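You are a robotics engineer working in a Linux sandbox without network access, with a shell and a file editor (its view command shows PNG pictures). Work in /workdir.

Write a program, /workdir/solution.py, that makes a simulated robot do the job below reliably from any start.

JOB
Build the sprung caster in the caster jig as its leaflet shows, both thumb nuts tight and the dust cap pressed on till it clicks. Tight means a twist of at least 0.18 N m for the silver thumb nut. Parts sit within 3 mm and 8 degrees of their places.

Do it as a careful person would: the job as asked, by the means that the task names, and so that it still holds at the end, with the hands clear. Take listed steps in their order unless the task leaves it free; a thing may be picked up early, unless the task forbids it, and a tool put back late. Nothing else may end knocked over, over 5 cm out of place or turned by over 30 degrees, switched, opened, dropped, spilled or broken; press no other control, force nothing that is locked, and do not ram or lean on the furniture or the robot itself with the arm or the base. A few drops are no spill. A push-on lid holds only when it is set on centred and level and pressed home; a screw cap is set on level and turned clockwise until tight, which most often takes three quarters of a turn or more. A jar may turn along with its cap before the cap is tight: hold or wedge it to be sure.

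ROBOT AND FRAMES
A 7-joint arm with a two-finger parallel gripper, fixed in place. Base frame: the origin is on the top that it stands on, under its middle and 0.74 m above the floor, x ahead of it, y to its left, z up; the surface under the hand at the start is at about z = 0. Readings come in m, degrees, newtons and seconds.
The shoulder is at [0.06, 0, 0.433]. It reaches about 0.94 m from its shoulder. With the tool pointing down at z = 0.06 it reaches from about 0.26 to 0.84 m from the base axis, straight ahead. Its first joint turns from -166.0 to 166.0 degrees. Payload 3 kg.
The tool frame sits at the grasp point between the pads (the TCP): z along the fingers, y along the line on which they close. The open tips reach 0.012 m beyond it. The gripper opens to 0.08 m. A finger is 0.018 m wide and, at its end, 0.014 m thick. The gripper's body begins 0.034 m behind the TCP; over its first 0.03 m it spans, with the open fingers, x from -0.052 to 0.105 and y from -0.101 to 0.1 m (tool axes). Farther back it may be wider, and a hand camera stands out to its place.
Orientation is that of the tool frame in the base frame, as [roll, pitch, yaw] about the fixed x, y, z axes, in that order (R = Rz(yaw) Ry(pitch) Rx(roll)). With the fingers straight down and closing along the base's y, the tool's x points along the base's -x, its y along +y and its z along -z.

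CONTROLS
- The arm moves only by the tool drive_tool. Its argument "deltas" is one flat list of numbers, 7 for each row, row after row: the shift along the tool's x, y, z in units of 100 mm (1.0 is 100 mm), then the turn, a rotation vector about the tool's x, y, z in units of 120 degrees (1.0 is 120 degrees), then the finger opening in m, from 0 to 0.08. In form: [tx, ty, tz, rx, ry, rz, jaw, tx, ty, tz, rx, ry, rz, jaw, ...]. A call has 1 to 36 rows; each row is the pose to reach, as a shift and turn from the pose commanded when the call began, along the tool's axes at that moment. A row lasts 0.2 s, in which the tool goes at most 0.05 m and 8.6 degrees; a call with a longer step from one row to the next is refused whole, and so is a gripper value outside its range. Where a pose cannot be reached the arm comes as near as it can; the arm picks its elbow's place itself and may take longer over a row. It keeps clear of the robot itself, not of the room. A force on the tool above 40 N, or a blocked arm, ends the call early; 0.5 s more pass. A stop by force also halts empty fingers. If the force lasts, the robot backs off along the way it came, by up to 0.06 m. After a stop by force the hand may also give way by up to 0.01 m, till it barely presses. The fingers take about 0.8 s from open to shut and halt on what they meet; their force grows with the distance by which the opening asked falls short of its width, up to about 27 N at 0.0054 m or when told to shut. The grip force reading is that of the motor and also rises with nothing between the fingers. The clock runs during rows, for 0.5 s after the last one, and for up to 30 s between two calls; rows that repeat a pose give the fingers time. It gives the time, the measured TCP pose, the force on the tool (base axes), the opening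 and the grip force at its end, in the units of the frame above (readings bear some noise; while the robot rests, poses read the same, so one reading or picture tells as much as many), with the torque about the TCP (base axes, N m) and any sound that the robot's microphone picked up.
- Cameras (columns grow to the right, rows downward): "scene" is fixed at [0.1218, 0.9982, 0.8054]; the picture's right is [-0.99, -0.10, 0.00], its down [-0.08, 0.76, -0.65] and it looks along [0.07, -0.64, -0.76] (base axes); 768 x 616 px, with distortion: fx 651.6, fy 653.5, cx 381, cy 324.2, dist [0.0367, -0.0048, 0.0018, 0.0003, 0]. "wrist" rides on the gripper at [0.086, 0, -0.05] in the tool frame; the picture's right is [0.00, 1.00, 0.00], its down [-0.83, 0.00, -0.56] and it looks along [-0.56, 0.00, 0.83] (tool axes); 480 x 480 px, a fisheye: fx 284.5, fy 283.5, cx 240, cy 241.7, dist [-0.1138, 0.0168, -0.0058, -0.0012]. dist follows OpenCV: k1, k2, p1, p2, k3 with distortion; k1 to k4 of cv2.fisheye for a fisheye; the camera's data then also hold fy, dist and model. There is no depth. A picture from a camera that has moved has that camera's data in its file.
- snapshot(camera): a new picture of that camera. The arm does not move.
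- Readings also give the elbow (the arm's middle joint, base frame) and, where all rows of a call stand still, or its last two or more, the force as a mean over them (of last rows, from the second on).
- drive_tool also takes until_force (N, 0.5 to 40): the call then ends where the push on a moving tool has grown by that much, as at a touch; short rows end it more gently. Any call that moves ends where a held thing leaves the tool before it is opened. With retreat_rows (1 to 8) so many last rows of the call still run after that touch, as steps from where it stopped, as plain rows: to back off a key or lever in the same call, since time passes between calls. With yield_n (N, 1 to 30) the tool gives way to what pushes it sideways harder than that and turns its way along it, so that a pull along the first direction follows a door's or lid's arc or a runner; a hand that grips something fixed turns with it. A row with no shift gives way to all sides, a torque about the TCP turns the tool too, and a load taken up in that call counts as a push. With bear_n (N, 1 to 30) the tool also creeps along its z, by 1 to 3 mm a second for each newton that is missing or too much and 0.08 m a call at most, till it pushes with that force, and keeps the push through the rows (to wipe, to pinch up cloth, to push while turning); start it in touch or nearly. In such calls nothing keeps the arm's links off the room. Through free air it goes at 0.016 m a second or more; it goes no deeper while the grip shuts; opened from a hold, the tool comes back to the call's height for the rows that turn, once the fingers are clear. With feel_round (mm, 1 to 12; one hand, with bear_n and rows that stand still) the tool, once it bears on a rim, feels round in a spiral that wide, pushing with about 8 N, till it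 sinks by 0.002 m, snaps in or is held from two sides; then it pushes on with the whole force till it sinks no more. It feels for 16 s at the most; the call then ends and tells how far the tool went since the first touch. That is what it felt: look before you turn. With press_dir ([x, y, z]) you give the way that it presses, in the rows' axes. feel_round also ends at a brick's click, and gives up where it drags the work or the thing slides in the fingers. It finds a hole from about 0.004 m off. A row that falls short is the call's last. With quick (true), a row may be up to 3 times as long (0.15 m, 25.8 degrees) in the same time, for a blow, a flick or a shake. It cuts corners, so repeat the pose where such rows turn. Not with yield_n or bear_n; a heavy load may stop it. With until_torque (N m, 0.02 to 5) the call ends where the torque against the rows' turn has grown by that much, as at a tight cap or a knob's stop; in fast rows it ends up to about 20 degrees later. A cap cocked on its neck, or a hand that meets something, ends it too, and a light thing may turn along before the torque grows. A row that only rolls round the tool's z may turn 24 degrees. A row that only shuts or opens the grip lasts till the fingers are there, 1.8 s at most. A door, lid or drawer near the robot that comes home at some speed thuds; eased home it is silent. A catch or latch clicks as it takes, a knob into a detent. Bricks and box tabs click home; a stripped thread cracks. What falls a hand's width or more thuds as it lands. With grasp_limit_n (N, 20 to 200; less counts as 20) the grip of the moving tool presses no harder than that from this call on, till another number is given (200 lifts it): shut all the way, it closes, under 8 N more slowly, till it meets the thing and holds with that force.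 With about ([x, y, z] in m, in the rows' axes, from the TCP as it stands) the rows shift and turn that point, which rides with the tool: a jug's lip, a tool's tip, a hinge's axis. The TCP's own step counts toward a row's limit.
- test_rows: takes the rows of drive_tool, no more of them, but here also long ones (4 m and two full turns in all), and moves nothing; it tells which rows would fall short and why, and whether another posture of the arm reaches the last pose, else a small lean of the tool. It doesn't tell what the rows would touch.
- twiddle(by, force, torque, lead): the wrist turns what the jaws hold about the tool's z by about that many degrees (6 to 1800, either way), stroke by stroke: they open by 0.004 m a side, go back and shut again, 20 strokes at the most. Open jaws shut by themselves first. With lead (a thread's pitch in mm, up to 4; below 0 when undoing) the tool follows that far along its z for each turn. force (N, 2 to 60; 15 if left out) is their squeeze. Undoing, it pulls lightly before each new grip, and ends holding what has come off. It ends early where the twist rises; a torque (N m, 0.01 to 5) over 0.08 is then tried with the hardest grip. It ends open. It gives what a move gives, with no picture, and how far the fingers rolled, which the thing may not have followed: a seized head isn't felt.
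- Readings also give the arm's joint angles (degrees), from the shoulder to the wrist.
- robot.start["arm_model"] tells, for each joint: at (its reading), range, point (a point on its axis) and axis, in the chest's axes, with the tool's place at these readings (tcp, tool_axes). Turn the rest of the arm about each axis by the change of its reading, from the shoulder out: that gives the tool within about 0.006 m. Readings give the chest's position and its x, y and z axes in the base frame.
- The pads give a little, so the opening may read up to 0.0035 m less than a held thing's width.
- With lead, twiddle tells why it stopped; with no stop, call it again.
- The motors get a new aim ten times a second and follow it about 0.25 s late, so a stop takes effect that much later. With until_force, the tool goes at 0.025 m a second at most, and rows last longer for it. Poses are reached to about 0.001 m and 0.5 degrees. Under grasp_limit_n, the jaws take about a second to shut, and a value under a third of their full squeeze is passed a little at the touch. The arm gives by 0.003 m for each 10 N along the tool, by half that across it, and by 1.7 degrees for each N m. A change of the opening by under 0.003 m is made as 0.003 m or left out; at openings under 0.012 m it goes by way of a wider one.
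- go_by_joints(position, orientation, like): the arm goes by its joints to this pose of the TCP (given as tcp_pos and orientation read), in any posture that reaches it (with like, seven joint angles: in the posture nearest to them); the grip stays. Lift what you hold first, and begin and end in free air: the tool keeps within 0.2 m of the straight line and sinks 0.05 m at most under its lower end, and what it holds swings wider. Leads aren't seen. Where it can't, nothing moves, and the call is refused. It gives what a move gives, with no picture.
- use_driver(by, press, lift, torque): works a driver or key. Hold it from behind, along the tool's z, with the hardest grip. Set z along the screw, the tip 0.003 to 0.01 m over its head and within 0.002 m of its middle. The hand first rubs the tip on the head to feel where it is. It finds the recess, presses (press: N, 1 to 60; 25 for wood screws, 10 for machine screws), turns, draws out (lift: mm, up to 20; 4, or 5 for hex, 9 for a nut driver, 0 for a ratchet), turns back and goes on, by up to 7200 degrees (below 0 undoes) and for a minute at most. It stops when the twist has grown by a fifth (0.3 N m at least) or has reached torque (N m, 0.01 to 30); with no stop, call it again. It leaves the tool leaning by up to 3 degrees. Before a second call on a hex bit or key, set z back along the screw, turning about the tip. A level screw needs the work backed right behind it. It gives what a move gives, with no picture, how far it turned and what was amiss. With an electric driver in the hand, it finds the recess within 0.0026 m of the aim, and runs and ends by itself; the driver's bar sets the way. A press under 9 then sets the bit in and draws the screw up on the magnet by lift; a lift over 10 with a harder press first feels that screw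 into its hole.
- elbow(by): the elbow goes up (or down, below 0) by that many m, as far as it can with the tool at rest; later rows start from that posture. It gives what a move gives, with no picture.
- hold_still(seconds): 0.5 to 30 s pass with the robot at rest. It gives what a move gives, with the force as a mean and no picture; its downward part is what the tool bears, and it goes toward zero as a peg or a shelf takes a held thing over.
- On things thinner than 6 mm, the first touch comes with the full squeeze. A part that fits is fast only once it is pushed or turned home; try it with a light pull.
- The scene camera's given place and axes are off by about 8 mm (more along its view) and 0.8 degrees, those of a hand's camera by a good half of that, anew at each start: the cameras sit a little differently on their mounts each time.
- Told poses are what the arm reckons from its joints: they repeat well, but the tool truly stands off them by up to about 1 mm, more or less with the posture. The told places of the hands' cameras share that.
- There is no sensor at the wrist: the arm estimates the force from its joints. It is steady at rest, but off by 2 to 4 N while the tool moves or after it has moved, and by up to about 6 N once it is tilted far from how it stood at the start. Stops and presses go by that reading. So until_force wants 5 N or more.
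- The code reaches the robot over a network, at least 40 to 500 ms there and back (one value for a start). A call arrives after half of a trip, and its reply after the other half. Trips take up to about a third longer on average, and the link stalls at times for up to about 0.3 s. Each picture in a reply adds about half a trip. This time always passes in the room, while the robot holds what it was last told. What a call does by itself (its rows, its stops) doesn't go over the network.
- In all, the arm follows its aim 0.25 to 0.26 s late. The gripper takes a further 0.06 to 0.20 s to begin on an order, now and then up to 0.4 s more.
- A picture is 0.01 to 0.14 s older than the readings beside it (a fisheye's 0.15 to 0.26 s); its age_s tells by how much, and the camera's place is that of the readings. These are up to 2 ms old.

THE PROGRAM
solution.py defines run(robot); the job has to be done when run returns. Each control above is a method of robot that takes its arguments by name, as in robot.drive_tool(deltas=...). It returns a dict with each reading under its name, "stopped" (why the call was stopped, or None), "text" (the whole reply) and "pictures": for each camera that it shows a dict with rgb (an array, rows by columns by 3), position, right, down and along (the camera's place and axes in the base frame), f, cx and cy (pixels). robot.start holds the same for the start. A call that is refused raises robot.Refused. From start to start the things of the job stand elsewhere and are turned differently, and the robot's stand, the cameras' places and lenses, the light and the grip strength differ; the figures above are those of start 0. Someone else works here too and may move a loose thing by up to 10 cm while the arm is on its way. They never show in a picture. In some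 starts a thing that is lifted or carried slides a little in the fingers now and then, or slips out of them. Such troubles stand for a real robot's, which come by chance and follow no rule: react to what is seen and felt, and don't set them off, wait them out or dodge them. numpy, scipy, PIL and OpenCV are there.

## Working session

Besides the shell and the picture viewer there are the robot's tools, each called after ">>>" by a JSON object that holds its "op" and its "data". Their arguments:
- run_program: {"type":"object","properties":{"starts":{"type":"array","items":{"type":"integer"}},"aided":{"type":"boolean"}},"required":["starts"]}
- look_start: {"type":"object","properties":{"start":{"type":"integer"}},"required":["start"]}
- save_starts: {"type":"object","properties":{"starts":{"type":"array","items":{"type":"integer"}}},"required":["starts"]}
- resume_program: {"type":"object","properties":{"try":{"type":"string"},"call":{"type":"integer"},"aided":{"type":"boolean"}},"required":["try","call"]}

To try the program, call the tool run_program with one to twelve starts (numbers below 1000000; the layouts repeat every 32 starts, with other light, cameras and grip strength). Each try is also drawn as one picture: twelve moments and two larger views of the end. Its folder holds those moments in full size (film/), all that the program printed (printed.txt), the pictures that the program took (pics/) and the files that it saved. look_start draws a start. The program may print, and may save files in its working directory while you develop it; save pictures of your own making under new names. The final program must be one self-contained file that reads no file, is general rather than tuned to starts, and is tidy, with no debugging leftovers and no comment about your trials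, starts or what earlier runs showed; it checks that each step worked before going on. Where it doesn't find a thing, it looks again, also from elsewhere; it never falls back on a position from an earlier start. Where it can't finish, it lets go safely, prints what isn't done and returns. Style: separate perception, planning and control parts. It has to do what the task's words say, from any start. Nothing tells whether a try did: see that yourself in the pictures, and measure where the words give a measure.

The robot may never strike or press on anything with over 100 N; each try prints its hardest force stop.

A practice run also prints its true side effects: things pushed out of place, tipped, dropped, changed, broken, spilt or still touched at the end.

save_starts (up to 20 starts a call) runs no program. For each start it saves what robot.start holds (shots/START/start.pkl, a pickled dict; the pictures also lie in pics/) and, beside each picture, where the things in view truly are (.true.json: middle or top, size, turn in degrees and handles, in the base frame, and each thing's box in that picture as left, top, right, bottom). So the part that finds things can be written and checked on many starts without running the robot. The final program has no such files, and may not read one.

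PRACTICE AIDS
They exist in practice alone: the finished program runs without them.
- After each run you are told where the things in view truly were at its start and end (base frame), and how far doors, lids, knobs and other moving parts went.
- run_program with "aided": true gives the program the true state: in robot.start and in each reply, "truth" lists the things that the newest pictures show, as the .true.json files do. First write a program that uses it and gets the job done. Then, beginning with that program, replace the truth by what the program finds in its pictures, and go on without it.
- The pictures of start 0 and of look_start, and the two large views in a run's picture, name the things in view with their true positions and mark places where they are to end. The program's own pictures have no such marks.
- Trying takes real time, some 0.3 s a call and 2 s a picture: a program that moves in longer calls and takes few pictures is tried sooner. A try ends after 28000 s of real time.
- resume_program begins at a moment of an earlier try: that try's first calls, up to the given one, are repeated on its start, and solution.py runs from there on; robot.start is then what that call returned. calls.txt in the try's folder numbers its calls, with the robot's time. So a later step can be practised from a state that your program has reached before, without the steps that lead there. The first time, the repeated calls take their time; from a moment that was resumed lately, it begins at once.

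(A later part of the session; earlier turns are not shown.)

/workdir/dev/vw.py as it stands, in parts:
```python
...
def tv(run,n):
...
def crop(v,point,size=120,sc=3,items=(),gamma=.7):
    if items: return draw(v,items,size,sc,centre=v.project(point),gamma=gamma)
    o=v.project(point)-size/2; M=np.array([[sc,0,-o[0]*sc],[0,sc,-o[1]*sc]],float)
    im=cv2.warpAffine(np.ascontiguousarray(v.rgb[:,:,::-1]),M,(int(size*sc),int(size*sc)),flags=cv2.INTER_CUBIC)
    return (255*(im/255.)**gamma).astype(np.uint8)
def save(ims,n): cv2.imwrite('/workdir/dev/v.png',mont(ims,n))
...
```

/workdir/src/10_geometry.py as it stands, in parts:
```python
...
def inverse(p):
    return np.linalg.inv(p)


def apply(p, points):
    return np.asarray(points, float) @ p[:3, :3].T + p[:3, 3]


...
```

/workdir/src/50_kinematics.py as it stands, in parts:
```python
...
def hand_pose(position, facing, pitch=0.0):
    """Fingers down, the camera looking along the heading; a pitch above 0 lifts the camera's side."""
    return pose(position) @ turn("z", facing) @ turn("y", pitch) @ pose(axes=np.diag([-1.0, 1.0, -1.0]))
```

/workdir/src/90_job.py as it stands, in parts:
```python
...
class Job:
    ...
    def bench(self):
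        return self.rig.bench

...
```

```bash
cd /workdir/dev; W=200 ./lg 043_start245 '424 t732' 40 | grep -v -e track_board; cat vw.py; grep -n "plain leg" ../src/15_models.py
```

```text
[424 t732] haul narrow board True w12 plan [142.9 1.7 0.] d[7.5 5.4 0.] r[0. 0. 3.4] (14s)
[427 t735] _make_way done (19s)
[430 t737] track plain leg v430 True d[-0. 0.1 0.1] r[0. -0.1 0.] s0.87 TRUE[1.2 -0.9 -0.2] 
[430 t737] inspect plain leg v430 d[-1. -0.6 0.1] r[0. -0.1 0.1] at [199.8 -123.1 21.2] steady True s0.87 TRUE[1.2 -0.9 -0.2] 
[435 t748] _descend lag [-0.6 0.6 -0.2] aim [-0.2 -1.4 0.] F[-1.8 1.2 -1.4] 
[437 t752] drive force@9 F[0.2 2. -1.9] w10.8 {'until_force': 15}  
[440 t756] haul narrow board True w12 plan [132.3 -2.6 0.] d[15.7 4.3 0.] r[0. 0. 7.] (18s)
[443 t759] _make_way done (23s)
[446 t762] track plain leg v446 True d[-0.2 -0. 0.1] r[-0. -0.1 0.] s0.89 TRUE[1.1 -1. -0.2] 
[446 t762] inspect plain leg v446 d[-1.5 -1.1 0.1] r[-0. -0.1 0.] at [209.9 -122. 21.2] steady True s0.88 TRUE[1.1 -1. -0.2] 
[450 t772] _descend lag [0.5 0.4 0.5] aim [0. 0. 0.] F[-3.9 1.8 -1.3] 
[452 t780] drive stopped in row 27: the force on the tool changed by as much as was ask F[-2.2 -2.2 -2.1] w10.4 {'until_force': 15}  (9s)
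[455 t784] haul narrow board True w12 plan [109.1 -12.5 0.] d[42. 21.1 0.] r[0. 0. 20.4] (20s)
[458 t787] _make_way done (26s)
[461 t790] track plain leg v461 True d[0. -0.1 -0.1] r[-0. -0.1 0.2] s0.93 TRUE[1.3 -0.9 -0.1] 
[461 t790] inspect plain leg v461 d[-1. -0.5 -0.1] r[-0. -0.1 0.2] at [248.7 -116.1 21.1] steady True s0.93 TRUE[1.3 -0.9 -0.1] 
[465 t798] track plain leg v461,465 True d[0.9 0.1 0.2] r[0. -0.1 -0.] s0.87 TRUE[0.5 -1.1 -0.3] 
[467 t804] _descend lag [-0.2 0.1 -0.1] aim [0. 0. 0.] F[-0.4 0.8 -0.3] 
[468 t804] track plain leg v461,465,468 True d[-0.2 -0. 0.3] r[0.1 0.1 -0.1] s0.82 TRUE[0.7 -1. -0.6] 
[472 t811] grasp !! the fingers closed to 0.0 mm instead of 48.5
[475 t815] track_assembly v475 d[0.4 1.5 -0.] r[0. 0. -0.1] T 
[483 t830] inspect plain leg None d[0.2 1.3 0.] r[0. 0. -0.7] at [249.6 -114.6 21.6] tilt 1 steady False sNone TRUE[-22.6 -54.4 -5.6] tilt 7 (14s)
[501 t860] test_rows [34. 42. -1. 79. 1. 69. -0.] 13 row 12, 13 (row 12: the arm would meet the robot's body; short by 0.008 m and 1.0 degrees; no clear posture reaches the last pose from here; it doe
[502 t860] test_rows [34. 42. -1. 79. 1. 69. -0.] 14 row 13, 14 (row 13: the arm would meet the robot's body; short by 0.009 m and 0.0 degrees; no clear posture reaches the last pose from here; it doe
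[503 t860] test_rows [34. 42. -1. 79. 1. 69. -0.] 14 row 13, 14 (row 13: the arm would meet the robot's body; short by 0.011 m and 1.0 degrees; no clear posture reaches the last pose from here; it doe
[503 t860] travel NO WAY to [233.4 174. 265.8] twist -66 lean 10 
[504 t860] test_rows [34. 42. -1. 79. 1. 69. -0.] 14 row 13, 14 (row 13: the arm would meet the robot's body; short by 0.006 m and 1.0 degrees; no clear posture reaches the last pose from here; it doe
[505 t860] test_rows [34. 42. -1. 79. 1. 69. -0.] 15 row 14, 15 (row 14: the arm would meet the robot's body; short by 0.006 m and 0.0 degrees; no clear posture reaches the last pose from here; it doe
[506 t860] test_rows [34. 42. -1. 79. 1. 69. -0.] 17 row 16, 17 (row 16: the arm would meet the robot's body; short by 0.007 m and 1.0 degrees; no clear posture reaches the last pose from here; it doe
[506 t860] travel NO WAY to [206.8 197. 265.8] twist 66 lean 10 
[506 t860] travel NO WAY to [13.3 -242.1 265.8] twist 0 lean 10 
[511 t870] test_rows [-32. -13. -2. 168. -1. 15. 0.] 14 row 13, 14 (row 13: the arm would meet the robot's body; short by 0.03 m and 2.0 degrees; no clear posture reaches the last pose from here; it d
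[512 t870] test_rows [-32. -13. -2. 168. -1. 15. 0.] 17 row 16, 17 (row 16: the arm would meet the robot's body; short by 0.009 m and 0.0 degrees; no clear posture reaches the last pose from here; it 
"""dev: load traced views.  python vw.py RUN n n n ... -> dev/v.png crops with model overlay"""
from devlib import *
def rundir(r): return glob.glob(f'/workdir/runs/{r}')[0] if '_' in r else r
def tv(run,n):
    d=rundir(run); m=pickle.load(open(f'{d}/v{n:03d}.pkl','rb'))
    num=lambda f:int(''.join(c for c in f.split('/')[-1] if c.isdigit()))
    back=sorted(map(num,glob.glob(d+'/v*.pkl')))[::-1].index(n); f=sorted(glob.glob(d+'/pics/*_wrist.json'),key=num)[::-1][back]
    p=json.load(open(f)); p['rgb']=cv2.imread(f[:-4]+'png')[:,:,::-1].copy()
    v=hand_view(p,m['tool'],m['width'],m['corr']); v.meta=m; v.number=n
    if m['jig'] is not None:
        b=Bench(m['jig']); b.colour=m['colour']
        for k,P,seat,held in m['things']:
            t=Thing(k,P); t.seat=next((s for s in SEATS if s.name==seat),None); b.things.append(t)
            if held: v.held=t
        v.bench=b; v.blockers+=b.blockers()
    return v
def crop(v,point,size=120,sc=3,items=(),gamma=.7):
    if items: return draw(v,items,size,sc,centre=v.project(point),gamma=gamma)
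    o=v.project(point)-size/2; M=np.array([[sc,0,-o[0]*sc],[0,sc,-o[1]*sc]],float)
    im=cv2.warpAffine(np.ascontiguousarray(v.rgb[:,:,::-1]),M,(int(size*sc),int(size*sc)),flags=cv2.INTER_CUBIC)
    return (255*(im/255.)**gamma).astype(np.uint8)
def save(ims,n): cv2.imwrite('/workdir/dev/v.png',mont(ims,n))
if __name__=='__main__':
    size=int(sys.argv[1]); ims=[]
    for a in sys.argv[2:]:
        if '_' in a: run=a; continue
        v=tv(run,int(a)); p=v.meta['point']
        if p is None: p=apply(v.tool,[0,0,.012])
        ims.append(crop(v,p,size,360/size)); cv2.putText(ims[-1],a,(4,14),0,.5,(0,255,255),1)
    save(ims,min(len(ims),4))
104:    "plain leg": plain_leg_shape(),
122:BALANCE_POINT = {"studded leg": (39, 4, 11), "plain leg": (37, 3, 3), "crown": (19, 0, 20), "nut": (0, 0, 1.7)}
197:    "narrow board": [("plain leg", shift(-0.0325, -0.0745, 0.018)), ("crown", shift(-0.040, 0, 0.010)),
```

```bash
cd /workdir; cat src/15_models.py; cat src/55_clearance.py
```

```text
# =============================================================================
# What the things look like (millimetres; round parts have their axis along z)
# =============================================================================

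JIG_TOP = 28.0
AXLE, PIVOT, PIN = (0.0, 0.0), (62.2, 18.1), (68.2, -9.0)
STUD_TOP, PIN_TOP, STEM_HEIGHT, STEM_ROOT, STEM_TIP = 62.8, 52.6, 20.0, 43.0, 89.0
ALONG_X = turn("y", 90)


def rod(radius, bottom, top, chamfer, pieces=8):
    return [(radius, z, 0) for z in np.linspace(bottom, top - chamfer, pieces + 1)] + [(radius - chamfer, top, 0.7)]


def jig_shape():
    shape = Shape().prism(rectangle(-76, 76, -56, 56, (24, 18)), 0, JIG_TOP, weight=0.4, creases=(0, 0.7))
    pins = [(-44.7, 17.1, 9), (-44.7, -19.9, 9), (26.8, 37.9, 9), (38.2, -29.1, 9), (54.9, -13.3, 9),
            (67.6, 37.4, 22), (67.6, -4.1, 22)]
    for x, y, height in pins:
        top = JIG_TOP + height
        profile = [(5.1, JIG_TOP, 0), (5.1, (JIG_TOP + top - 3.8) / 2, 0), (5.1, top - 3.8, 0), (3.3, top, 0.7)]
        shape.lathe(profile, (x, y), count=16)
    shape.prism(rectangle(60.5, 73.6, 3.6, 29.7, (4, 8)), JIG_TOP, JIG_TOP + 5.8)
    shape.prism(rectangle(-36.8, 33.8, -52.7, -40.2, (20, 4)), JIG_TOP - 0.1, JIG_TOP, weight=0.7, creases=(0, 1))
    for corner in rectangle(-67.6, 67.6, -47.6, 47.6, (1, 1)):
        shape.mark(circle(5.2, corner, 12), JIG_TOP, weight=0.5)
    return shape


def plate_shape():
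    shape = Shape().prism(belt([(*AXLE, 16.9), (*PIN, 12.9), (*PIVOT, 15.9)]), 0, 5.8)
    return shape.mark(circle(6.3, (34.1, 3.0)), 5.8).mark(circle(6.3, (34.1, 3.0)), 0, -1)


def studded_leg_shape():
    shape = plate_shape()
    for centre, radius, top in ((AXLE, 3.85, STUD_TOP), (PIVOT, 3.85, STUD_TOP), (PIN, 2.9, PIN_TOP)):
        shape.lathe(rod(radius, 5.8, top, 0.7), centre, count=16)
    return shape


def plain_leg_shape():
    shape = plate_shape()
    for centre, radius in ((AXLE, 4.2), (PIVOT, 4.2), (PIN, 3.5)):
        shape.mark(circle(radius, centre, 16), 5.8).mark(circle(radius, centre, 16), 0, -1)
    return shape


def crown_shape():
    nose = circle(15, count=24)[6:19]
    outline = divided(np.vstack([nose, [(STEM_ROOT, -15), (STEM_ROOT, 15)]]), [1] * 12 + [10, 8, 10])
    shape = Shape().prism(outline, 0, 40, layers=6).mark(circle(4.1, count=16), 40).mark(circle(4.1, count=16), 0, -1)
    return shape.lathe(rod(5.85, STEM_ROOT, STEM_TIP, 1), (-STEM_HEIGHT, 0), at=ALONG_X, count=16)


def round_shape(profile, rings, open_top=True, count=24):
    """A round part, centred on its middle, with rings that show on its flat ends."""
    shape = Shape().lathe(profile, count=count)
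    for radius, weight in rings:
        shape.mark(circle(radius, count=count), profile[0][1], -1, weight=weight)
        if open_top:
            shape.mark(circle(radius, count=count), profile[-1][1], weight=weight)
    return shape


def tube_profile(radius, length, chamfer, pieces=2):
    heights = np.linspace(chamfer - length / 2, length / 2 - chamfer, pieces + 1)
    side = [(radius, z, 0.6 * (k in (0, pieces))) for k, z in enumerate(heights)]
    return [(radius - chamfer, -length / 2, 0), *side, (radius - chamfer, length / 2, 0)]


def nut_shape():
    shape = Shape().lathe([(7.8, -7.9, 0.5), (7.8, -5, 0), (7.8, -2.6, 0.5)], weight=0.6)
    shape.lathe([(12.25, -2.7, 1.1), (12.3, 2.5, 0), (12.25, 7.7, 1.1)])
    return shape.mark(circle(4.3), 7.7).mark(circle(4.1), -7.9, -1)


def wheel_shape():
    half = [(21.7, 14.8), (25.8, 12), (28.6, 7)]
    profile = [(r, -z, 0) for r, z in half] + [(29, 0, 0)] + [(r, z, 0) for r, z in half[::-1]]
    return round_shape(profile, [(17.3, 1), (11.2, 1)], count=32)


PEGS = {"wide board": [(-80, 70), (-25, 70), (-80, 0), (-25, 0), (62, -80), (12, 36)], "narrow board": [(62, 90)]}
RAILS = {"wide board": (-75, -13), "narrow board": (-20, 20)}


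def board_shape(kind, length, width, ribs=()):
    shape = Shape().prism(rectangle(-length / 2, length / 2, -width / 2, width / 2, (24, 24)), 0, 10, creases=(0.3, 0.5))
    for x0, x1, y0, y1, top in [(x - 4, x + 4, -105, -45, 18) for x in RAILS[kind]] + list(ribs):
        shape.prism(rectangle(x0, x1, y0, y1, ((x1 - x0) // 4, (y1 - y0) // 4)), 10, top, weight=0.2)
    for centre in PEGS[kind]:
        shape.lathe([(6, 10, 0), (6, 18, 0.5)], centre, weight=0.5, count=12)
        shape.lathe([(2.6, 18, 0), (2.6, 23, 0.5)], centre, weight=0.3, count=8)
    return shape


CAP_PROFILE = [(15.5, -9, 0.4), (16, -8.5, 0), (16, -1, 0), (16, 5.3, 0), (14.6, 8.2, 0), (12.3, 9.2, 0.1)]
SHAPES = {
    "jig": jig_shape(),
    "studded leg": studded_leg_shape(),
    "plain leg": plain_leg_shape(),
    "crown": crown_shape(),
    "spacer": round_shape(tube_profile(7.25, 7.8, 0.35), [(4.3, 1)]),
    "bearing": round_shape(tube_profile(10.85, 7, 0.1), [(4.15, 0.6), (6.2, 1), (9.3, 1)]),
    "tube": round_shape(tube_profile(6.25, 9.9, 0.4), [(4.3, 0.4)]),
    "wheel": wheel_shape(),
    "bumper": round_shape(tube_profile(10.9, 39, 1.4, 8), [(4.7, 0.7)]),
    "nut": nut_shape(),
    "barrel": round_shape(tube_profile(15.95, 36, 0.9, 8), [(7.35, 0.7)]),
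    "cap": round_shape(CAP_PROFILE, [(6.5, 0.4)], open_top=False),
    "wide board": board_shape("wide board", 209.4, 229.4),
    "narrow board": board_shape("narrow board", 169.4, 229.4,
                                [(x0, x1, y, y + 4, 14) for x0, x1 in ((-72, -36), (-4, 14)) for y in (60, 86)]),
}

ROUND = ("spacer", "bearing", "tube", "wheel", "bumper", "nut", "barrel", "cap")
END_FOR_END = {kind: turn("x", 180) for kind in ("spacer", "bearing", "tube", "wheel", "bumper", "barrel")}
END_FOR_END["crown"] = shift(z=0.04) @ turn("x", 180)
BALANCE_POINT = {"studded leg": (39, 4, 11), "plain leg": (37, 3, 3), "crown": (19, 0, 20), "nut": (0, 0, 1.7)}


@lru_cache(None)
def hull_faces(kind):
    """The outward normals of the faces of the part's hull, and how far each is from its balance point."""
    planes = ConvexHull(SHAPES[kind].corners()).equations
    return planes[:, :3], -planes[:, :3] @ BALANCE_POINT.get(kind, (0, 0, 0)) * MM - planes[:, 3]


def settled(kind, up):
    """The direction, in its own axes, that points up when the part has come to rest from standing with "up" upward."""
    normals, heights = hull_faces(kind)
    for _ in range(12):
        up = -normals[np.argmin(normals @ up / heights)]
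    return up


def tilt_between(kind, up, other):
    """How far the part must tip from one upward direction to the other; a round part's rolling doesn't count."""
    return abs(angle_between(up, UP) - angle_between(other, UP)) if kind in ROUND else angle_between(up, other)


def alike_poses(kind, where):
    """The poses in which the part looks and fits the same; a round part's y axis is made level."""
    poses = [where] + ([where @ END_FOR_END[kind]] if kind in END_FOR_END else [])
    return [frame(p[:3, 3], p[:3, 2], UP + (0.001, 0, 0)) for p in poses] if kind in ROUND else poses


BENCH_FRONT = -0.39
LEAFLET_LEAN = 58.6
SHAPES["leaflet"] = Shape().prism(rectangle(-210, 210, 0, 305, (30, 24)), -2, 0, creases=(0, 0),
                                  at=shift(y=-0.0965, z=0.002) @ turn("x", LEAFLET_LEAN))

# Blocks are (x0, x1, y0, y1, z0, z1). What is bolted to the bench with the jig is given in the jig's frame,
# the robot's own stand in the base frame and the hand in the tool's frame.
FIXTURES = [(-538, -237, 148, 487, 0, 102), (345, 572, 166, 446, 0, 18), (345, 560, 180, 215, 0, 205),
            (375, 545, 210, 400, 0, 125), (-656, -463, -99, 133, 0, 11), (-656, -488, -85, 125, 0, 26),
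            (-520, -482, 85, 122, 0, 56), (-640, -560, 20, 125, 0, 75)]
WALLS = [(-800, 700, 505, 700, 0, 600), (612, 700, -450, 505, 0, 600)]
STAND = [(-210, 152, -133, 220, 58, 102), (-110, 110, -110, 110, 0, 58), (-90, 140, -75, 90, 100, 400)]
HAND_BODY = [(-23, 23, -101, 101, -100, -34), (-53, -23, -17, 17, -90, -36), (23, 80, -8, 8, -100, -66),
             (-47, 47, -47, 47, -270, -100), (-36, 36, -96, 102, -165, -100)]
CAMERA_HOUSING = ((-16, 16, -16, 16, -28, 0), shift(0.086, 0, -0.05) @ turn("y", -34.2))
FINGER_TIP = 0.012
FINGER = [(-9.3, 9.3, 0, 14.5, -9, 12), (-10, 10, 3, 21, -18, -9), (-11, 11, 6, 28, -34, -18)]


def finger_blocks(opening):
    half = opening / MM / 2
    return [(x0, x1, *sorted((side * (half + y0), side * (half + y1))), z0, z1)
            for x0, x1, y0, y1, z0, z1 in FINGER for side in (-1, 1)]


def block_shape(blocks):
    shape = Shape()
    for x0, x1, y0, y1, z0, z1 in blocks:
        shape.prism(rectangle(x0, x1, y0, y1, (1, 1)), z0, z1)
    return shape


def block_surface(block, spacing):
    """Points all over a block's faces, in metres."""
    ticks = [np.linspace(a, b, int((b - a) / spacing) + 2) for a, b in np.reshape(block, (3, 2))]
    grid = np.stack(np.meshgrid(*ticks, indexing="ij"), -1)
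    outer = np.ones(grid.shape[:3], bool)
    outer[1:-1, 1:-1, 1:-1] = False
    return grid[outer] * MM


# Where the kitting boards hold their parts, in the board's frame.
KIT = {
    "wide board": [("spacer", shift(-0.080, 0, 0.022)), ("spacer", shift(-0.025, 0, 0.022)),
                   ("bearing", shift(-0.080, 0.070, 0.0215)), ("bearing", shift(-0.025, 0.070, 0.0215)),
                   ("tube", shift(0.062, -0.080, 0.023))],
    "narrow board": [("plain leg", shift(-0.0325, -0.0745, 0.018)), ("crown", shift(-0.040, 0, 0.010)),
                     ("barrel", shift(-0.054, 0.075, 0.0256) @ ALONG_X), ("cap", shift(0.005, 0.075, 0.0256) @ ALONG_X)],
}


# =============================================================================
# Planning: keeping clear of things
# =============================================================================

# Margins are the gaps to be kept beside things and above them.
BARE, CLOSE, TIGHT = (0.0, 0.0), (0.0005, 0.0005), (0.002, 0.0015)
FAIR, ROOMY, WIDE = (0.004, 0.0015), (0.007, 0.0015), (0.012, 0.015)
HAND_POINTS = np.vstack([block_surface(block, 7 if block[5] > -100 else 20) for block in HAND_BODY]
                        + [apply(CAMERA_HOUSING[1], block_surface(CAMERA_HOUSING[0], 7))])
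ARM_BALL = 0.075 * unit([(x, y, z) for x in range(-2, 3) for y in range(-2, 3) for z in (-2, -1, 0)])


@lru_cache(64)
def hand_points(opening):
    """Points all over the hand, in the tool's frame."""
    return np.vstack([HAND_POINTS] + [block_surface(block, 4) for block in finger_blocks(opening)])


class Obstacles:
    """Everything that the arm must keep off. Since all of it is a relief, the hand's way straight up is always free."""

    def __init__(self, bench, without=(), only=None):
        self.bench = bench
        self.solids = bench.solids(without) if only is None else [(t.shape, t.pose, 0.0) for t in only]
        self._reliefs = {}

    def relief(self, margin):
        if margin not in self._reliefs:
            self._reliefs[margin] = Relief(self.bench.jig, self.solids, *margin)
        return self._reliefs[margin]

    def headroom(self, tools, opening, margin, load=None):
        """How far the hand, and a load given as points in its frame, could sink from each pose and still keep the margin."""
        tools = np.reshape(tools, (-1, 4, 4))
        openings, room = np.broadcast_to(opening, len(tools)), np.zeros(len(tools))
        for opening in np.unique(openings):
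            points = hand_points(round(opening, 3))
            points = points if load is None else np.vstack([points, load])
            room[openings == opening] = self.relief(margin).headroom(tools[openings == opening], points)
        return room

    def overhang(self, points):
        """Tell whether anything hangs over a part with these points; the points may also come for several of its poses."""
        lower = Relief(self.bench.jig, self.solids, *ROOMY, ceiling=points[..., 2].max())
        return (self.relief(ROOMY).under(points) > lower.under(points)).any(-1)

    def way_out(self, tool, opening, load):
        """The nearest pose of the tool, just clear of the floor, from which its load can rise without catching on anything."""
        steps = np.vstack([[0, 0]] + [circle(radius, count=16) for radius in (0.01, 0.02, 0.03, 0.045)])
        tools = moved(np.tile(tool, (len(steps), 1, 1)), np.column_stack([steps, np.full(len(steps), 0.005)]))
        points = load @ tool[:3, :3].T + tools[:, None, :3, 3]
        ground = Relief(self.bench.jig, self.solids, *CLOSE, ceiling=points[..., 2].max())
        overhung = self.overhang(points)
        free = ~overhung & (ground.under(points) < points[..., 2]).all(1) & (self.headroom(tools, opening, TIGHT) > 0)
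        return tools[free.argmax()] if overhung[0] and free.any() else None

    def strain(self, kinematics, tools):
        """A cost for the arm's posture at each pose: infinite if it is out of reach or the forearm would touch something."""
        joints = kinematics.solve(tools)
        _, points, _ = kinematics.chain(np.nan_to_num(joints))
        spine = points[:, 5:6] + np.array([[0], [0.15], [0.3]]) * (points[:, 3:4] - points[:, 5:6])
        skin = spine[:, :, None] + ARM_BALL
        over_stand = np.linalg.norm(skin[..., :2], axis=-1) < 0.18
        clear = ((skin[..., 2] > self.relief(WIDE).under(skin)) | over_stand).all((1, 2))
        cost = (joints[:, 2] / np.radians(50)) ** 2 + (joints[:, 4] / np.radians(60)) ** 2
        return np.where(clear & np.isfinite(cost), cost, np.inf)
```

```bash
cd /workdir/runs; grep -H -e "grasp plain leg" -e "fingers closed to" 0[34]*/log.txt | sed 's/log.txt:\[[0-9 t]*\]//' | cut -c1-150; cd ../dev; cat > t_pl.py <<'EOF'
from vw import *
ims=[]
for run,n in (('043_start245',468),('043_start247',346),('043_start254',427),('043_start247',439)):
    v=tv(run,n); t=[t for t in v.bench.things if t.kind=='plain leg'][0]
    T=inverse(t.pose)@v.tool
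    print(run,n,'tool in plate',np.round(T[:3,3]*1000,1),'z',T[:3,2].round(2),'y',T[:3,1].round(2),'x',T[:3,0].round(2),'w',v.meta['width'])
    ims.append(crop(v,apply(v.tool,[0,0,.012]),260,2))
save(ims,2)
EOF
python t_pl.py
```

```text
032_start10/ grasp plain leg True style (0.018, 0, 8) w46.0 twist 73 lean 1 (18s)
032_start37/ grasp plain leg True style (0.0, -10, 6) w46.0 twist 9 lean 10 (21s)
032_start39/ grasp plain leg True style (0.018, 10, 6) w46.1 twist 71 lean 10 (16s)
038_start138/ grasp plain leg True style (((33.0, 3.2, 3), 275.5), 0, 6) w47.8 twist 74 lean 0 (13s)
038_start145/ grasp plain leg True style (((33.0, 3.2, 3), 275.5), 0, 6) w48.2 twist 96 lean 0 (16s)
040_start193/ grasp plain leg True style (((33.0, 3.2, 3), 275.5), 0, 10.6) w48.2 twist 159 lean 0 (12s)
040_start195/ grasp plain leg True style (((33.0, 3.2, 3), 275.5), 0, 10.6) w47.4 twist 104 lean 0 (11s)
040_start196/ grasp plain leg True style (((33.0, 3.2, 3), 275.5), 10, 10.6) w47.6 twist 57 lean 10 (14s)
040_start200/ grasp plain leg True style (((33.0, 3.2, 3), 95.5), -30, 8) w47.9 twist 8 lean 30 (15s)
040_start210/ grasp plain leg True style (((33.0, 3.2, 3), 275.5), -30, 8) w48.9 twist 77 lean 30 (13s)
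040_start216/ grasp plain leg True style (((33.0, 3.2, 3), 275.5), 0, 10.6) w47.5 twist 106 lean 0 (15s)
041_start197/ grasp !! the fingers closed to 0.0 mm instead of 48.5
041_start214/ grasp plain leg True style (((33.0, 3.2, 3), 95.5), 0, 10.6) w47.9 twist -28 lean 0 (15s)
041_start218/ grasp plain leg True style (((33.0, 3.2, 3), 95.5), -10, 10.6) w47.5 twist -22 lean 10 (13s)
041_start220/ grasp plain leg True style (((33.0, 3.2, 3), 95.5), -10, 10.6) w47.3 twist -18 lean 10 (15s)
043_start225/ grasp plain leg True style (((33, 3.168, 3), 275.5), -10, 6) w48.1 twist 159 lean 10 (15s)
043_start227/ grasp plain leg True style (((33, 3.168, 3), 275.5), 0, 10.6) w47.0 twist 104 lean 0 (14s)
043_start228/ grasp plain leg True style (((33, 3.168, 3), 275.5), 0, 10.6) w48.5 twist 57 lean 0 (20s)
043_start242/ grasp plain leg True style (8, ((42, 4.032, 3), 95.5), 50, 11.5) w49.9 twist -105 lean 50 (20s)
043_start242/ grasp plain leg True style (((33, 3.168, 3), 275.5), 0, 10.6) w47.4 twist 210 lean 0 (15s)
043_start245/ grasp !! the fingers closed to 0.0 mm instead of 48.5
043_start245/ grasp plain leg True style (8, ((33, 3.168, 3), 95.5), 50, 11.5) w46.1 twist -66 lean 57 (19s)
043_start245/ grasp plain leg True style (((33, 3.168, 3), 275.5), 0, 10.6) w47.2 twist 211 lean 1 (18s)
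043_start247/ grasp !! the fingers closed to 0.0 mm instead of 38.2
043_start247/ grasp plain leg True style (((33, 3.168, 3), 275.5), 0, 10.6) w47.8 twist 100 lean 7 (14s)
043_start248/ grasp plain leg True style (((33, 3.168, 3), 275.5), -10, 6) w47.7 twist 110 lean 10 (15s)
043_start254/ grasp !! the fingers closed to 0.0 mm instead of 38.2
043_start245 468 tool in plate [26.3  2.3  9.8] z [ 0.64  0.06 -0.77] y [ 0.09 -1.   -0.  ] x [0.76 0.07 0.64] w 0.0605
043_start247 346 tool in plate [-5.3 -0.3  7.7] z [ 0.76  0.08 -0.64] y [ 0.1 -1.  -0. ] x [0.64 0.06 0.77] w 0.0505
043_start254 427 tool in plate [-4.  -0.4 10.3] z [ 0.64  0.06 -0.76] y [ 0.09 -1.    0.01] x [0.76 0.08 0.65] w 0.0506
043_start247 439 tool in plate [33.2  3.5 12.1] z [ 0. -0. -1.] y [ 0.1 -1.   0. ] x [1.  0.1 0. ] w 0.0602
```

View /workdir/dev/v.png

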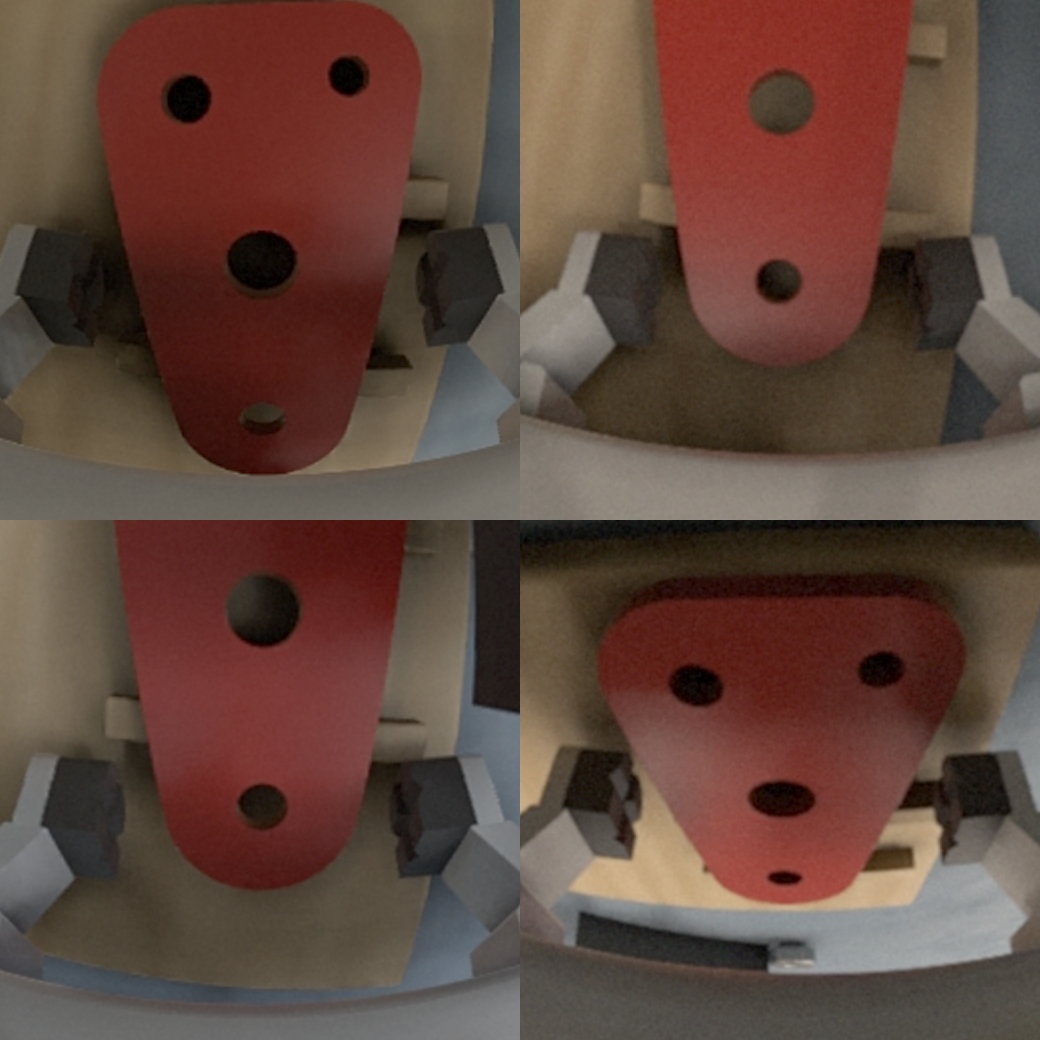

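```bash
cd /workdir/dev; cat > t_pl2.py <<'EOF'
from vw import *
for c,p in ((95.5,50),(275.5,50),(95.5,-30),(275.5,-30)):
    print(c,p,hand_pose(np.zeros(3),c-90,p)[:3,2].round(2))
EOF
python t_pl2.py; grep -n -B12 "fingers closed to" ../runs/041_start197/log.txt | cut -c1-160 | tail -14; cd ../runs; grep -H -B3 "\] haul " 0[34]*/log.txt | grep -e haul -e drive | sed 's/log.txt.\[[0-9 t]*\]//' | cut -c1-170; cat ../src/67_hauls.py
```

```text
95.5 50 [-0.76 -0.07 -0.64]
275.5 50 [ 0.76  0.07 -0.64]
95.5 -30 [ 0.5   0.05 -0.87]
275.5 -30 [-0.5  -0.05 -0.87]
177-[470 t736] grasp bumper True style ('across', 0, 2) w21.2 twist 25 lean 1 (13s)
178-[475 t742] _look_at_load v475 d[-0.   0.1 -0.6] r[0. 0. 0.] s0.76 
179-[475 t742] track_assembly v475 d[-0.9 -1.2 -0. ] r[ 0.  -0.   0.8] T 
180-[479 t753] push bumper True gap 0.0 short 0 twist 69 F[-0.8 -1.2  4.3] (18s)
181-[483 t758] track_assembly v483 d[-0.  -0.3 -0.1] r[ 0.  -0.1  0.2] T 
182-[483 t758] gap_in_seat bumper v483 gap 0.9 d[ 0.4 -0.2  0.9] r[-0.  -0.1  0.1] s0.81 
183-[483 t758] ===== plain leg real 991 cpu 111 peak 608MB
184-[486 t762] track_board narrow board v486 True d[-0.3 -0.6  0. ] r[ 0.  0. -0.] 
185-[486 t762] track plain leg v486 True d[ 0.1 -0.1 -0.2] r[-0.  -0.1  0.1] s0.80 
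186-[486 t762] inspect plain leg v486 d[-0.3 -0.7 -0.2] r[-0.  -0.1  0.1] at [ 710.6 -471.6   20.7] tilt 0 steady True s0.79 
187-[489 t766] track plain leg v486,489 True d[-0.5  0.4 -0.5] r[ 0.   0.3 -0.2] s0.85 
188-[492 t771] track plain leg v486,489,492 True d[-0.2  0.1  0.1] r[-0.1  0.  -0.1] s0.82 
189:[496 t778] grasp !! the fingers closed to 0.0 mm instead of 48.5
038_start145/ haul narrow board True w12 plan [72.6 72.6  0. ] d[62.1 34.   0. ] r[ 0.  -0.  21.1] (24s)
038_start145/ drive stopped in row 10: the force on the tool changed by as much as was ask F[1.2 0.3 3.1] w48.0 {'until_force': 8.0}  [] 
038_start145/ haul narrow board True w12 plan [-68.3 -67.1  -0. ] d[-58.1 -33.5   0. ] r[ -0.    0.  -18.5] (24s)
040_start210/ drive stopped in row 6: the force on the tool changed by as much as was aske F[ 2.  -0.4 -1.6] w11.1 {'until_force': 15}  [] 
040_start210/ haul narrow board True w12 plan [21.2 21.2  0. ] d[8.5 4.7 0. ] r[0.  0.  3.3] (17s)
040_start216/ haul narrow board True w12 plan [141.9  47.3   0. ] d[89.1 14.3  0. ] r[ 0.   0.  33.1] (25s)
040_start216/ haul narrow board True w12 plan [-132.7  -41.5   -0. ] d[-81.7 -17.4   0. ] r[  0.    0.  -29.9] (30s)
041_start214/ haul narrow board True w8 plan [-58.9   5.7   0. ] d[-58.9   5.7   0. ] r[ 0.  0. -0.] (26s)
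041_start214/ drive stopped in row 9: the force on the tool changed by as much as was aske F[ 1.   0.2 -1. ] w31.0 {'until_force': 14} snap [] (14s)
041_start214/ haul narrow board True w8 plan [57.7 -0.   0. ] d[57.7  0.   0. ] r[0. 0. 0.] (22s)
041_start218/ haul narrow board True w8 plan [-45.7  37.6   0. ] d[-45.7  37.6   0. ] r[ 0.  0. -0.] (26s)
041_start218/ drive stopped in row 11: the force on the tool changed by as much as was ask F[ 2.3 -0.8 -1.5] w30.8 {'until_force': 14} snap [] (23s)
041_start218/ haul narrow board True w8 plan [ 45.7 -37.6   0. ] d[ 45.7 -37.6   0. ] r[0. 0. 0.] (21s)
043_start245/ drive stopped in row 3: the force on the tool changed by as much as was aske F[-1.6 -2.1 -1.9] w10.4 {'until_force': 15}  [] 
043_start245/ haul narrow board True w12 plan [192.1  11.5   0. ] d[0. 0. 0.] r[0. 0. 0.] (17s)
043_start245/ drive stopped in row 3: the force on the tool changed by as much as was aske F[-2.5  2.3 -1.8] w10.4 {'until_force': 15}  [] 
043_start245/ haul narrow board True w12 plan [194.2  22.1   0. ] d[0. 0. 0.] r[0. 0. 0.] (15s)
043_start245/ drive stopped in row 31: the force on the tool changed by as much as was ask F[ 1.   2.5 -0.7] w10.8 {'until_force': 15}  [] (10s)
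043_start245/ haul narrow board True w12 plan [190.9  17.2   0. ] d[52.  36.1  0. ] r[ 0.   0.  22.1] (23s)
043_start245/ drive stopped in row 5: the force on the tool changed by as much as was aske F[-1.8  0.2 -0.4] w10.8 {'until_force': 15}  [] 
043_start245/ haul narrow board True w12 plan [142.9   1.7   0. ] d[7.5 5.4 0. ] r[0.  0.  3.4] (14s)
043_start245/ drive stopped in row 9: the force on the tool changed by as much as was aske F[ 0.2  2.  -1.9] w10.8 {'until_force': 15}  [] 
043_start245/ haul narrow board True w12 plan [132.3  -2.6   0. ] d[15.7  4.3  0. ] r[0. 0. 7.] (18s)
043_start245/ drive stopped in row 27: the force on the tool changed by as much as was ask F[-2.2 -2.2 -2.1] w10.4 {'until_force': 15}  [] (9s)
043_start245/ haul narrow board True w12 plan [109.1 -12.5   0. ] d[42.  21.1  0. ] r[ 0.   0.  20.4] (20s)
043_start245/ haul narrow board True w12 plan [-175.3  -72.6   -0. ] d[-100.   -70.1    0. ] r[  0.    0.  -40.4] (32s)
043_start247/ haul narrow board True w12 plan [103.4 -49.    0. ] d[ 72.7 -63.3   0. ] r[ 0.   0.  17.8] (30s)
043_start247/ haul narrow board True w12 plan [-106.6   44.2   -0. ] d[-73.3  58.2   0. ] r[  0.    0.  -19.1] (25s)
043_start248/ drive stopped in row 8: the force on the tool changed by as much as was aske F[-0.2  2.1  2.6] w11.1 {'until_force': 15}  [] 
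043_start248/ haul narrow board True w12 plan [131.3  36.7   0. ] d[ 9.7 17.3  0. ] r[0.  0.  6.4] (17s)
043_start248/ drive stopped in row 3: the force on the tool changed by as much as was aske F[ 1.2 -2.9  2.3] w10.7 {'until_force': 15}  [] 
043_start248/ haul narrow board True w12 plan [112.2  16.3   0. ] d[0. 0. 0.] r[ 0.  0. -0.] (13s)
043_start248/ drive stopped in row 7: the force on the tool changed by as much as was aske F[ 0.5 -0.1  0. ] w10.7 {'until_force': 15}  [] 
043_start248/ haul narrow board True w12 plan [107.6  16.3   0. ] d[ 7.5  3.2 -0. ] r[0.  0.  3.6] (16s)
043_start248/ drive stopped in row 8: the force on the tool changed by as much as was aske F[ 3.   1.9 -0.8] w10.7 {'until_force': 15}  [] 
043_start248/ haul narrow board True w12 plan [101.6  17.2   0. ] d[7.7 2.8 0. ] r[0.  0.  3.6] (14s)
043_start248/ drive stopped in row 8: the force on the tool changed by as much as was aske F[ 2.8 -0.3 -0.8] w10.7 {'until_force': 15}  [] 
043_start248/ haul narrow board True w12 plan [68.3  0.9  0. ] d[18.1 -0.9  0. ] r[0.  0.  6.6] (14s)
043_start248/ drive stopped in row 3: the force on the tool changed by as much as was aske F[ 3.2 -1.2 -0.3] w10.7 {'until_force': 15}  [] 
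043_start248/ haul narrow board True w12 plan [53.3  0.9  0. ] d[0. 0. 0.] r[0. 0. 0.] (15s)
043_start248/ haul narrow board True w12 plan [45.  0.  0.] d[ 31.7 -10.1   0. ] r[0.  0.  8.8] (16s)
043_start248/ drive stopped in row 33: the force on the tool changed by as much as was ask F[ 0.3 -0.8  1.8] w11.1 {'until_force': 15}  [] (10s)
043_start248/ haul narrow board True w12 plan [-116.5  -27.7   -0. ] d[-71.2   7.5   0. ] r[  0.    0.  -23.7] (23s)


# =============================================================================
# Planning: pulling a kitting board to where a part on it can be reached, and back
# =============================================================================

class Haul:
    """The grip on a board's peg or rail, and the board's motions (in the base frame) that follow from the hand's shifts."""

    def __init__(self, grip, shifts, motions):
        self.grip, self.shifts, self.motions = grip, shifts, motions


class HaulPlanner:
    """A rail holds the board's heading. About a peg it swivels, and swings after the hand like a trailer."""

    STEP, MOST_STEPS, MOST_TURN, FRICTION_RADIUS = 0.015, 14, 50, 0.119

    def __init__(self, kinematics, bench, board):
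        self.kinematics, self.bench, self.board = kinematics, bench, board
        self.cargo = [board] + bench.riders(board)
        self.others = Obstacles(bench, self.cargo)
        self.origin = bench.hauled_from.get(board.kind, board.pose)
        points = [apply(t.pose, t.shape.points) for t in self.cargo[1:]]
        edge = np.column_stack([divided(board.shape.bodies[0][1][:96:24, :2], [60]), np.zeros(240)])
        self.outline = np.vstack([apply(board.pose, edge)] + [p[::5] for p in points])
        self.ground = Relief(bench.jig, self.others.solids, 0.004, 0, self.outline[:, 2].max() + 0.003)

    def _handles(self):
        """For each peg and rail that the hand can take: its place, the best grips and their costs, and how it steers the board."""
        pegs = [((*peg, 12), 12, range(0, 360, 15), True) for peg in PEGS[self.board.kind]]
        rails = [((x, y, 12), 8, (0, 180), False) for x in RAILS[self.board.kind] for y in (-95, -55)]
        for spot, width, closings, swivels in pegs + rails:
            options = [Grip(moved(hand_pose(np.array(spot) * MM, closing - 90, pitch) @ shift(z=-FINGER_TIP),
                                  UP * 0.0093 * abs(np.sin(np.radians(pitch)))), width, 0, "handle")
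                       for closing in closings for pitch in (0, -15, 15, -25, 25)]
            tools = self.board.pose @ np.array([grip.tool for grip in options])
            costs = rate_approach(self.kinematics, Obstacles(self.bench), tools, options[0].wide, 0.0)
            best = cheapest(costs)[:12]
            lever = np.hypot(*spot[:2]) * MM
            if len(best):
                steering = 1 / (lever + self.FRICTION_RADIUS ** 2 / lever) if swivels else 0.0
                yield apply(self.board.pose, np.array(spot) * MM), [options[k] for k in best], costs[best], steering

    @staticmethod
    def _motions(handle, states):
        """A state is the handle's shift in x and y and the board's turn about it (radians)."""
        motions = np.tile(np.eye(4), (len(states), 1, 1))
        motions[:, :3, :3] = Rotation.from_rotvec(np.outer(states[:, 2], UP)).as_matrix()
        return moved(motions, handle + states * [1, 1, 0] - motions[:, :3, :3] @ handle)

    def _hits(self, motions):
        points = self.outline @ motions[:, :3, :3].transpose(0, 2, 1) + motions[:, None, :3, 3]
        return (self.ground.under(points) > 0).sum(1)

    def strayed(self, motions):
        """How far the board would be from where it first lay, and by how many degrees it would be turned."""
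        poses = inverse(self.origin) @ motions @ self.board.pose
        return np.linalg.norm(poses[..., :3, 3], axis=-1), np.abs(heading(poses[..., :3, 0]))

    @property
    def is_astray(self):
        gap, angle = self.strayed(np.eye(4))
        return gap > 0.03 or angle > 15

    def _ways(self, handle, tools, opening, steering):
        """Ever longer clear ways as rows of states, and for each of them which of the tool poses can follow it."""
        ways, usable, seen = np.zeros((1, 1, 3)), np.ones((1, len(tools)), bool), set()
        hits, steps = self._hits(np.eye(4)[None]), circle(self.STEP, count=16)
        for _ in range(self.MOST_STEPS):
            parent = np.repeat(np.arange(len(ways)), len(steps))
            step, states = np.tile(steps, (len(ways), 1)), ways[parent, -1]
            lever = unit(self._motions(handle, states)[:, :2, :2] @ (handle - self.board.pose[:3, 3])[:2])
            states = states + np.column_stack([step, steering * (lever[:, 0] * step[:, 1] - lever[:, 1] * step[:, 0])])
            motions = self._motions(handle, states)
            new_hits = self._hits(motions)
            cells = [tuple(cell) for cell in np.round(states / [0.008, 0.008, 0.05])]
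            free = np.flatnonzero((new_hits <= hits[parent]) & (self.strayed(motions)[1] < self.MOST_TURN))
            fresh = np.array(list({cells[k]: k for k in free if cells[k] not in seen}.values()), int)
            seen.update(cells[k] for k in fresh)
            hands = moved(np.broadcast_to(tools, (len(fresh), *tools.shape)), states[fresh, None] * [1, 1, 0])
            usable = usable[parent[fresh]] & (self.others.headroom(hands, opening, FAIR) > 0).reshape(-1, len(tools))
            fresh, usable = fresh[usable.any(1)], usable[usable.any(1)]
            if len(fresh) == 0:
                return
            ways, hits = np.concatenate([ways[parent[fresh]], states[fresh, None]], 1), new_hits[fresh]
            yield ways, usable

    def _hauls(self, rate):
        """Hauls, the best first; rate gives a cost for each of the board's motions."""
        options = []
        for handle, grips_, grip_costs, steering in self._handles():
            tools = self.board.pose @ np.array([grip.tool for grip in grips_])
            for ways, usable in self._ways(handle, tools, grips_[0].wide, steering):
                effort = 0.3 * ways.shape[1]
                if options and effort + grip_costs[0] / 2 > min(option[0] for option in options):
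                    break
                costs = rate(self._motions(handle, ways[:, -1]))[:, None] + np.where(usable, grip_costs / 2 + effort, np.inf)
                rows, columns = np.unravel_index(cheapest(costs.ravel())[:60], costs.shape)
                strain = self.others.strain(self.kinematics, moved(tools[columns], ways[rows, -1] * [1, 1, 0]))
                options += [(costs[r, c] + more / 2, Haul(grips_[c], ways[r] * [1, 1, 0], self._motions(handle, ways[r])))
                            for r, c, more in zip(rows, columns, strain) if np.isfinite(more)]
        return [haul for _, haul in sorted(options, key=lambda option: option[0])]

    def uncovering(self, thing):
        """Hauls after which the hand can take this part off the board."""
        options = [(where @ grip.tool, grip) for where in alike_poses(thing.kind, thing.pose) for grip in grips(thing.kind)]
        tools, wide = np.array([tool for tool, _ in options]), np.array([grip.wide for _, grip in options])
        free = np.flatnonzero(angle_between(tools[:, :3, 2], -UP) < 42)
        free = free[Obstacles(self.bench, only=self.cargo).headroom(tools[free], wide[free], TIGHT) > -1e-4]
        free = free[np.argsort([options[k][1].cost for k in free], kind="stable")]
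        free = free[np.unique(np.round(tools[free, :3, :3].reshape(-1, 9) * 2.5), axis=0, return_index=True)[1]]

        def rate(motions):
            costs = rate_approach(self.kinematics, self.others, (motions[:, None] @ tools[free]).reshape(-1, 4, 4),
                                  np.tile(wide[free], len(motions)), 0.0)
            return costs.reshape(len(motions), -1).min(1, initial=np.inf)

        return self._hauls(rate)

    def returning(self):
        """Hauls that bring the board nearer to where it first lay."""
        def rate(motions):
            costs, now = (gap / 0.01 + angle / 8 for gap, angle in (self.strayed(motions), self.strayed(np.eye(4))))
            return np.where(costs < now - 0.5, costs, np.inf)

        return self._hauls(rate)
```

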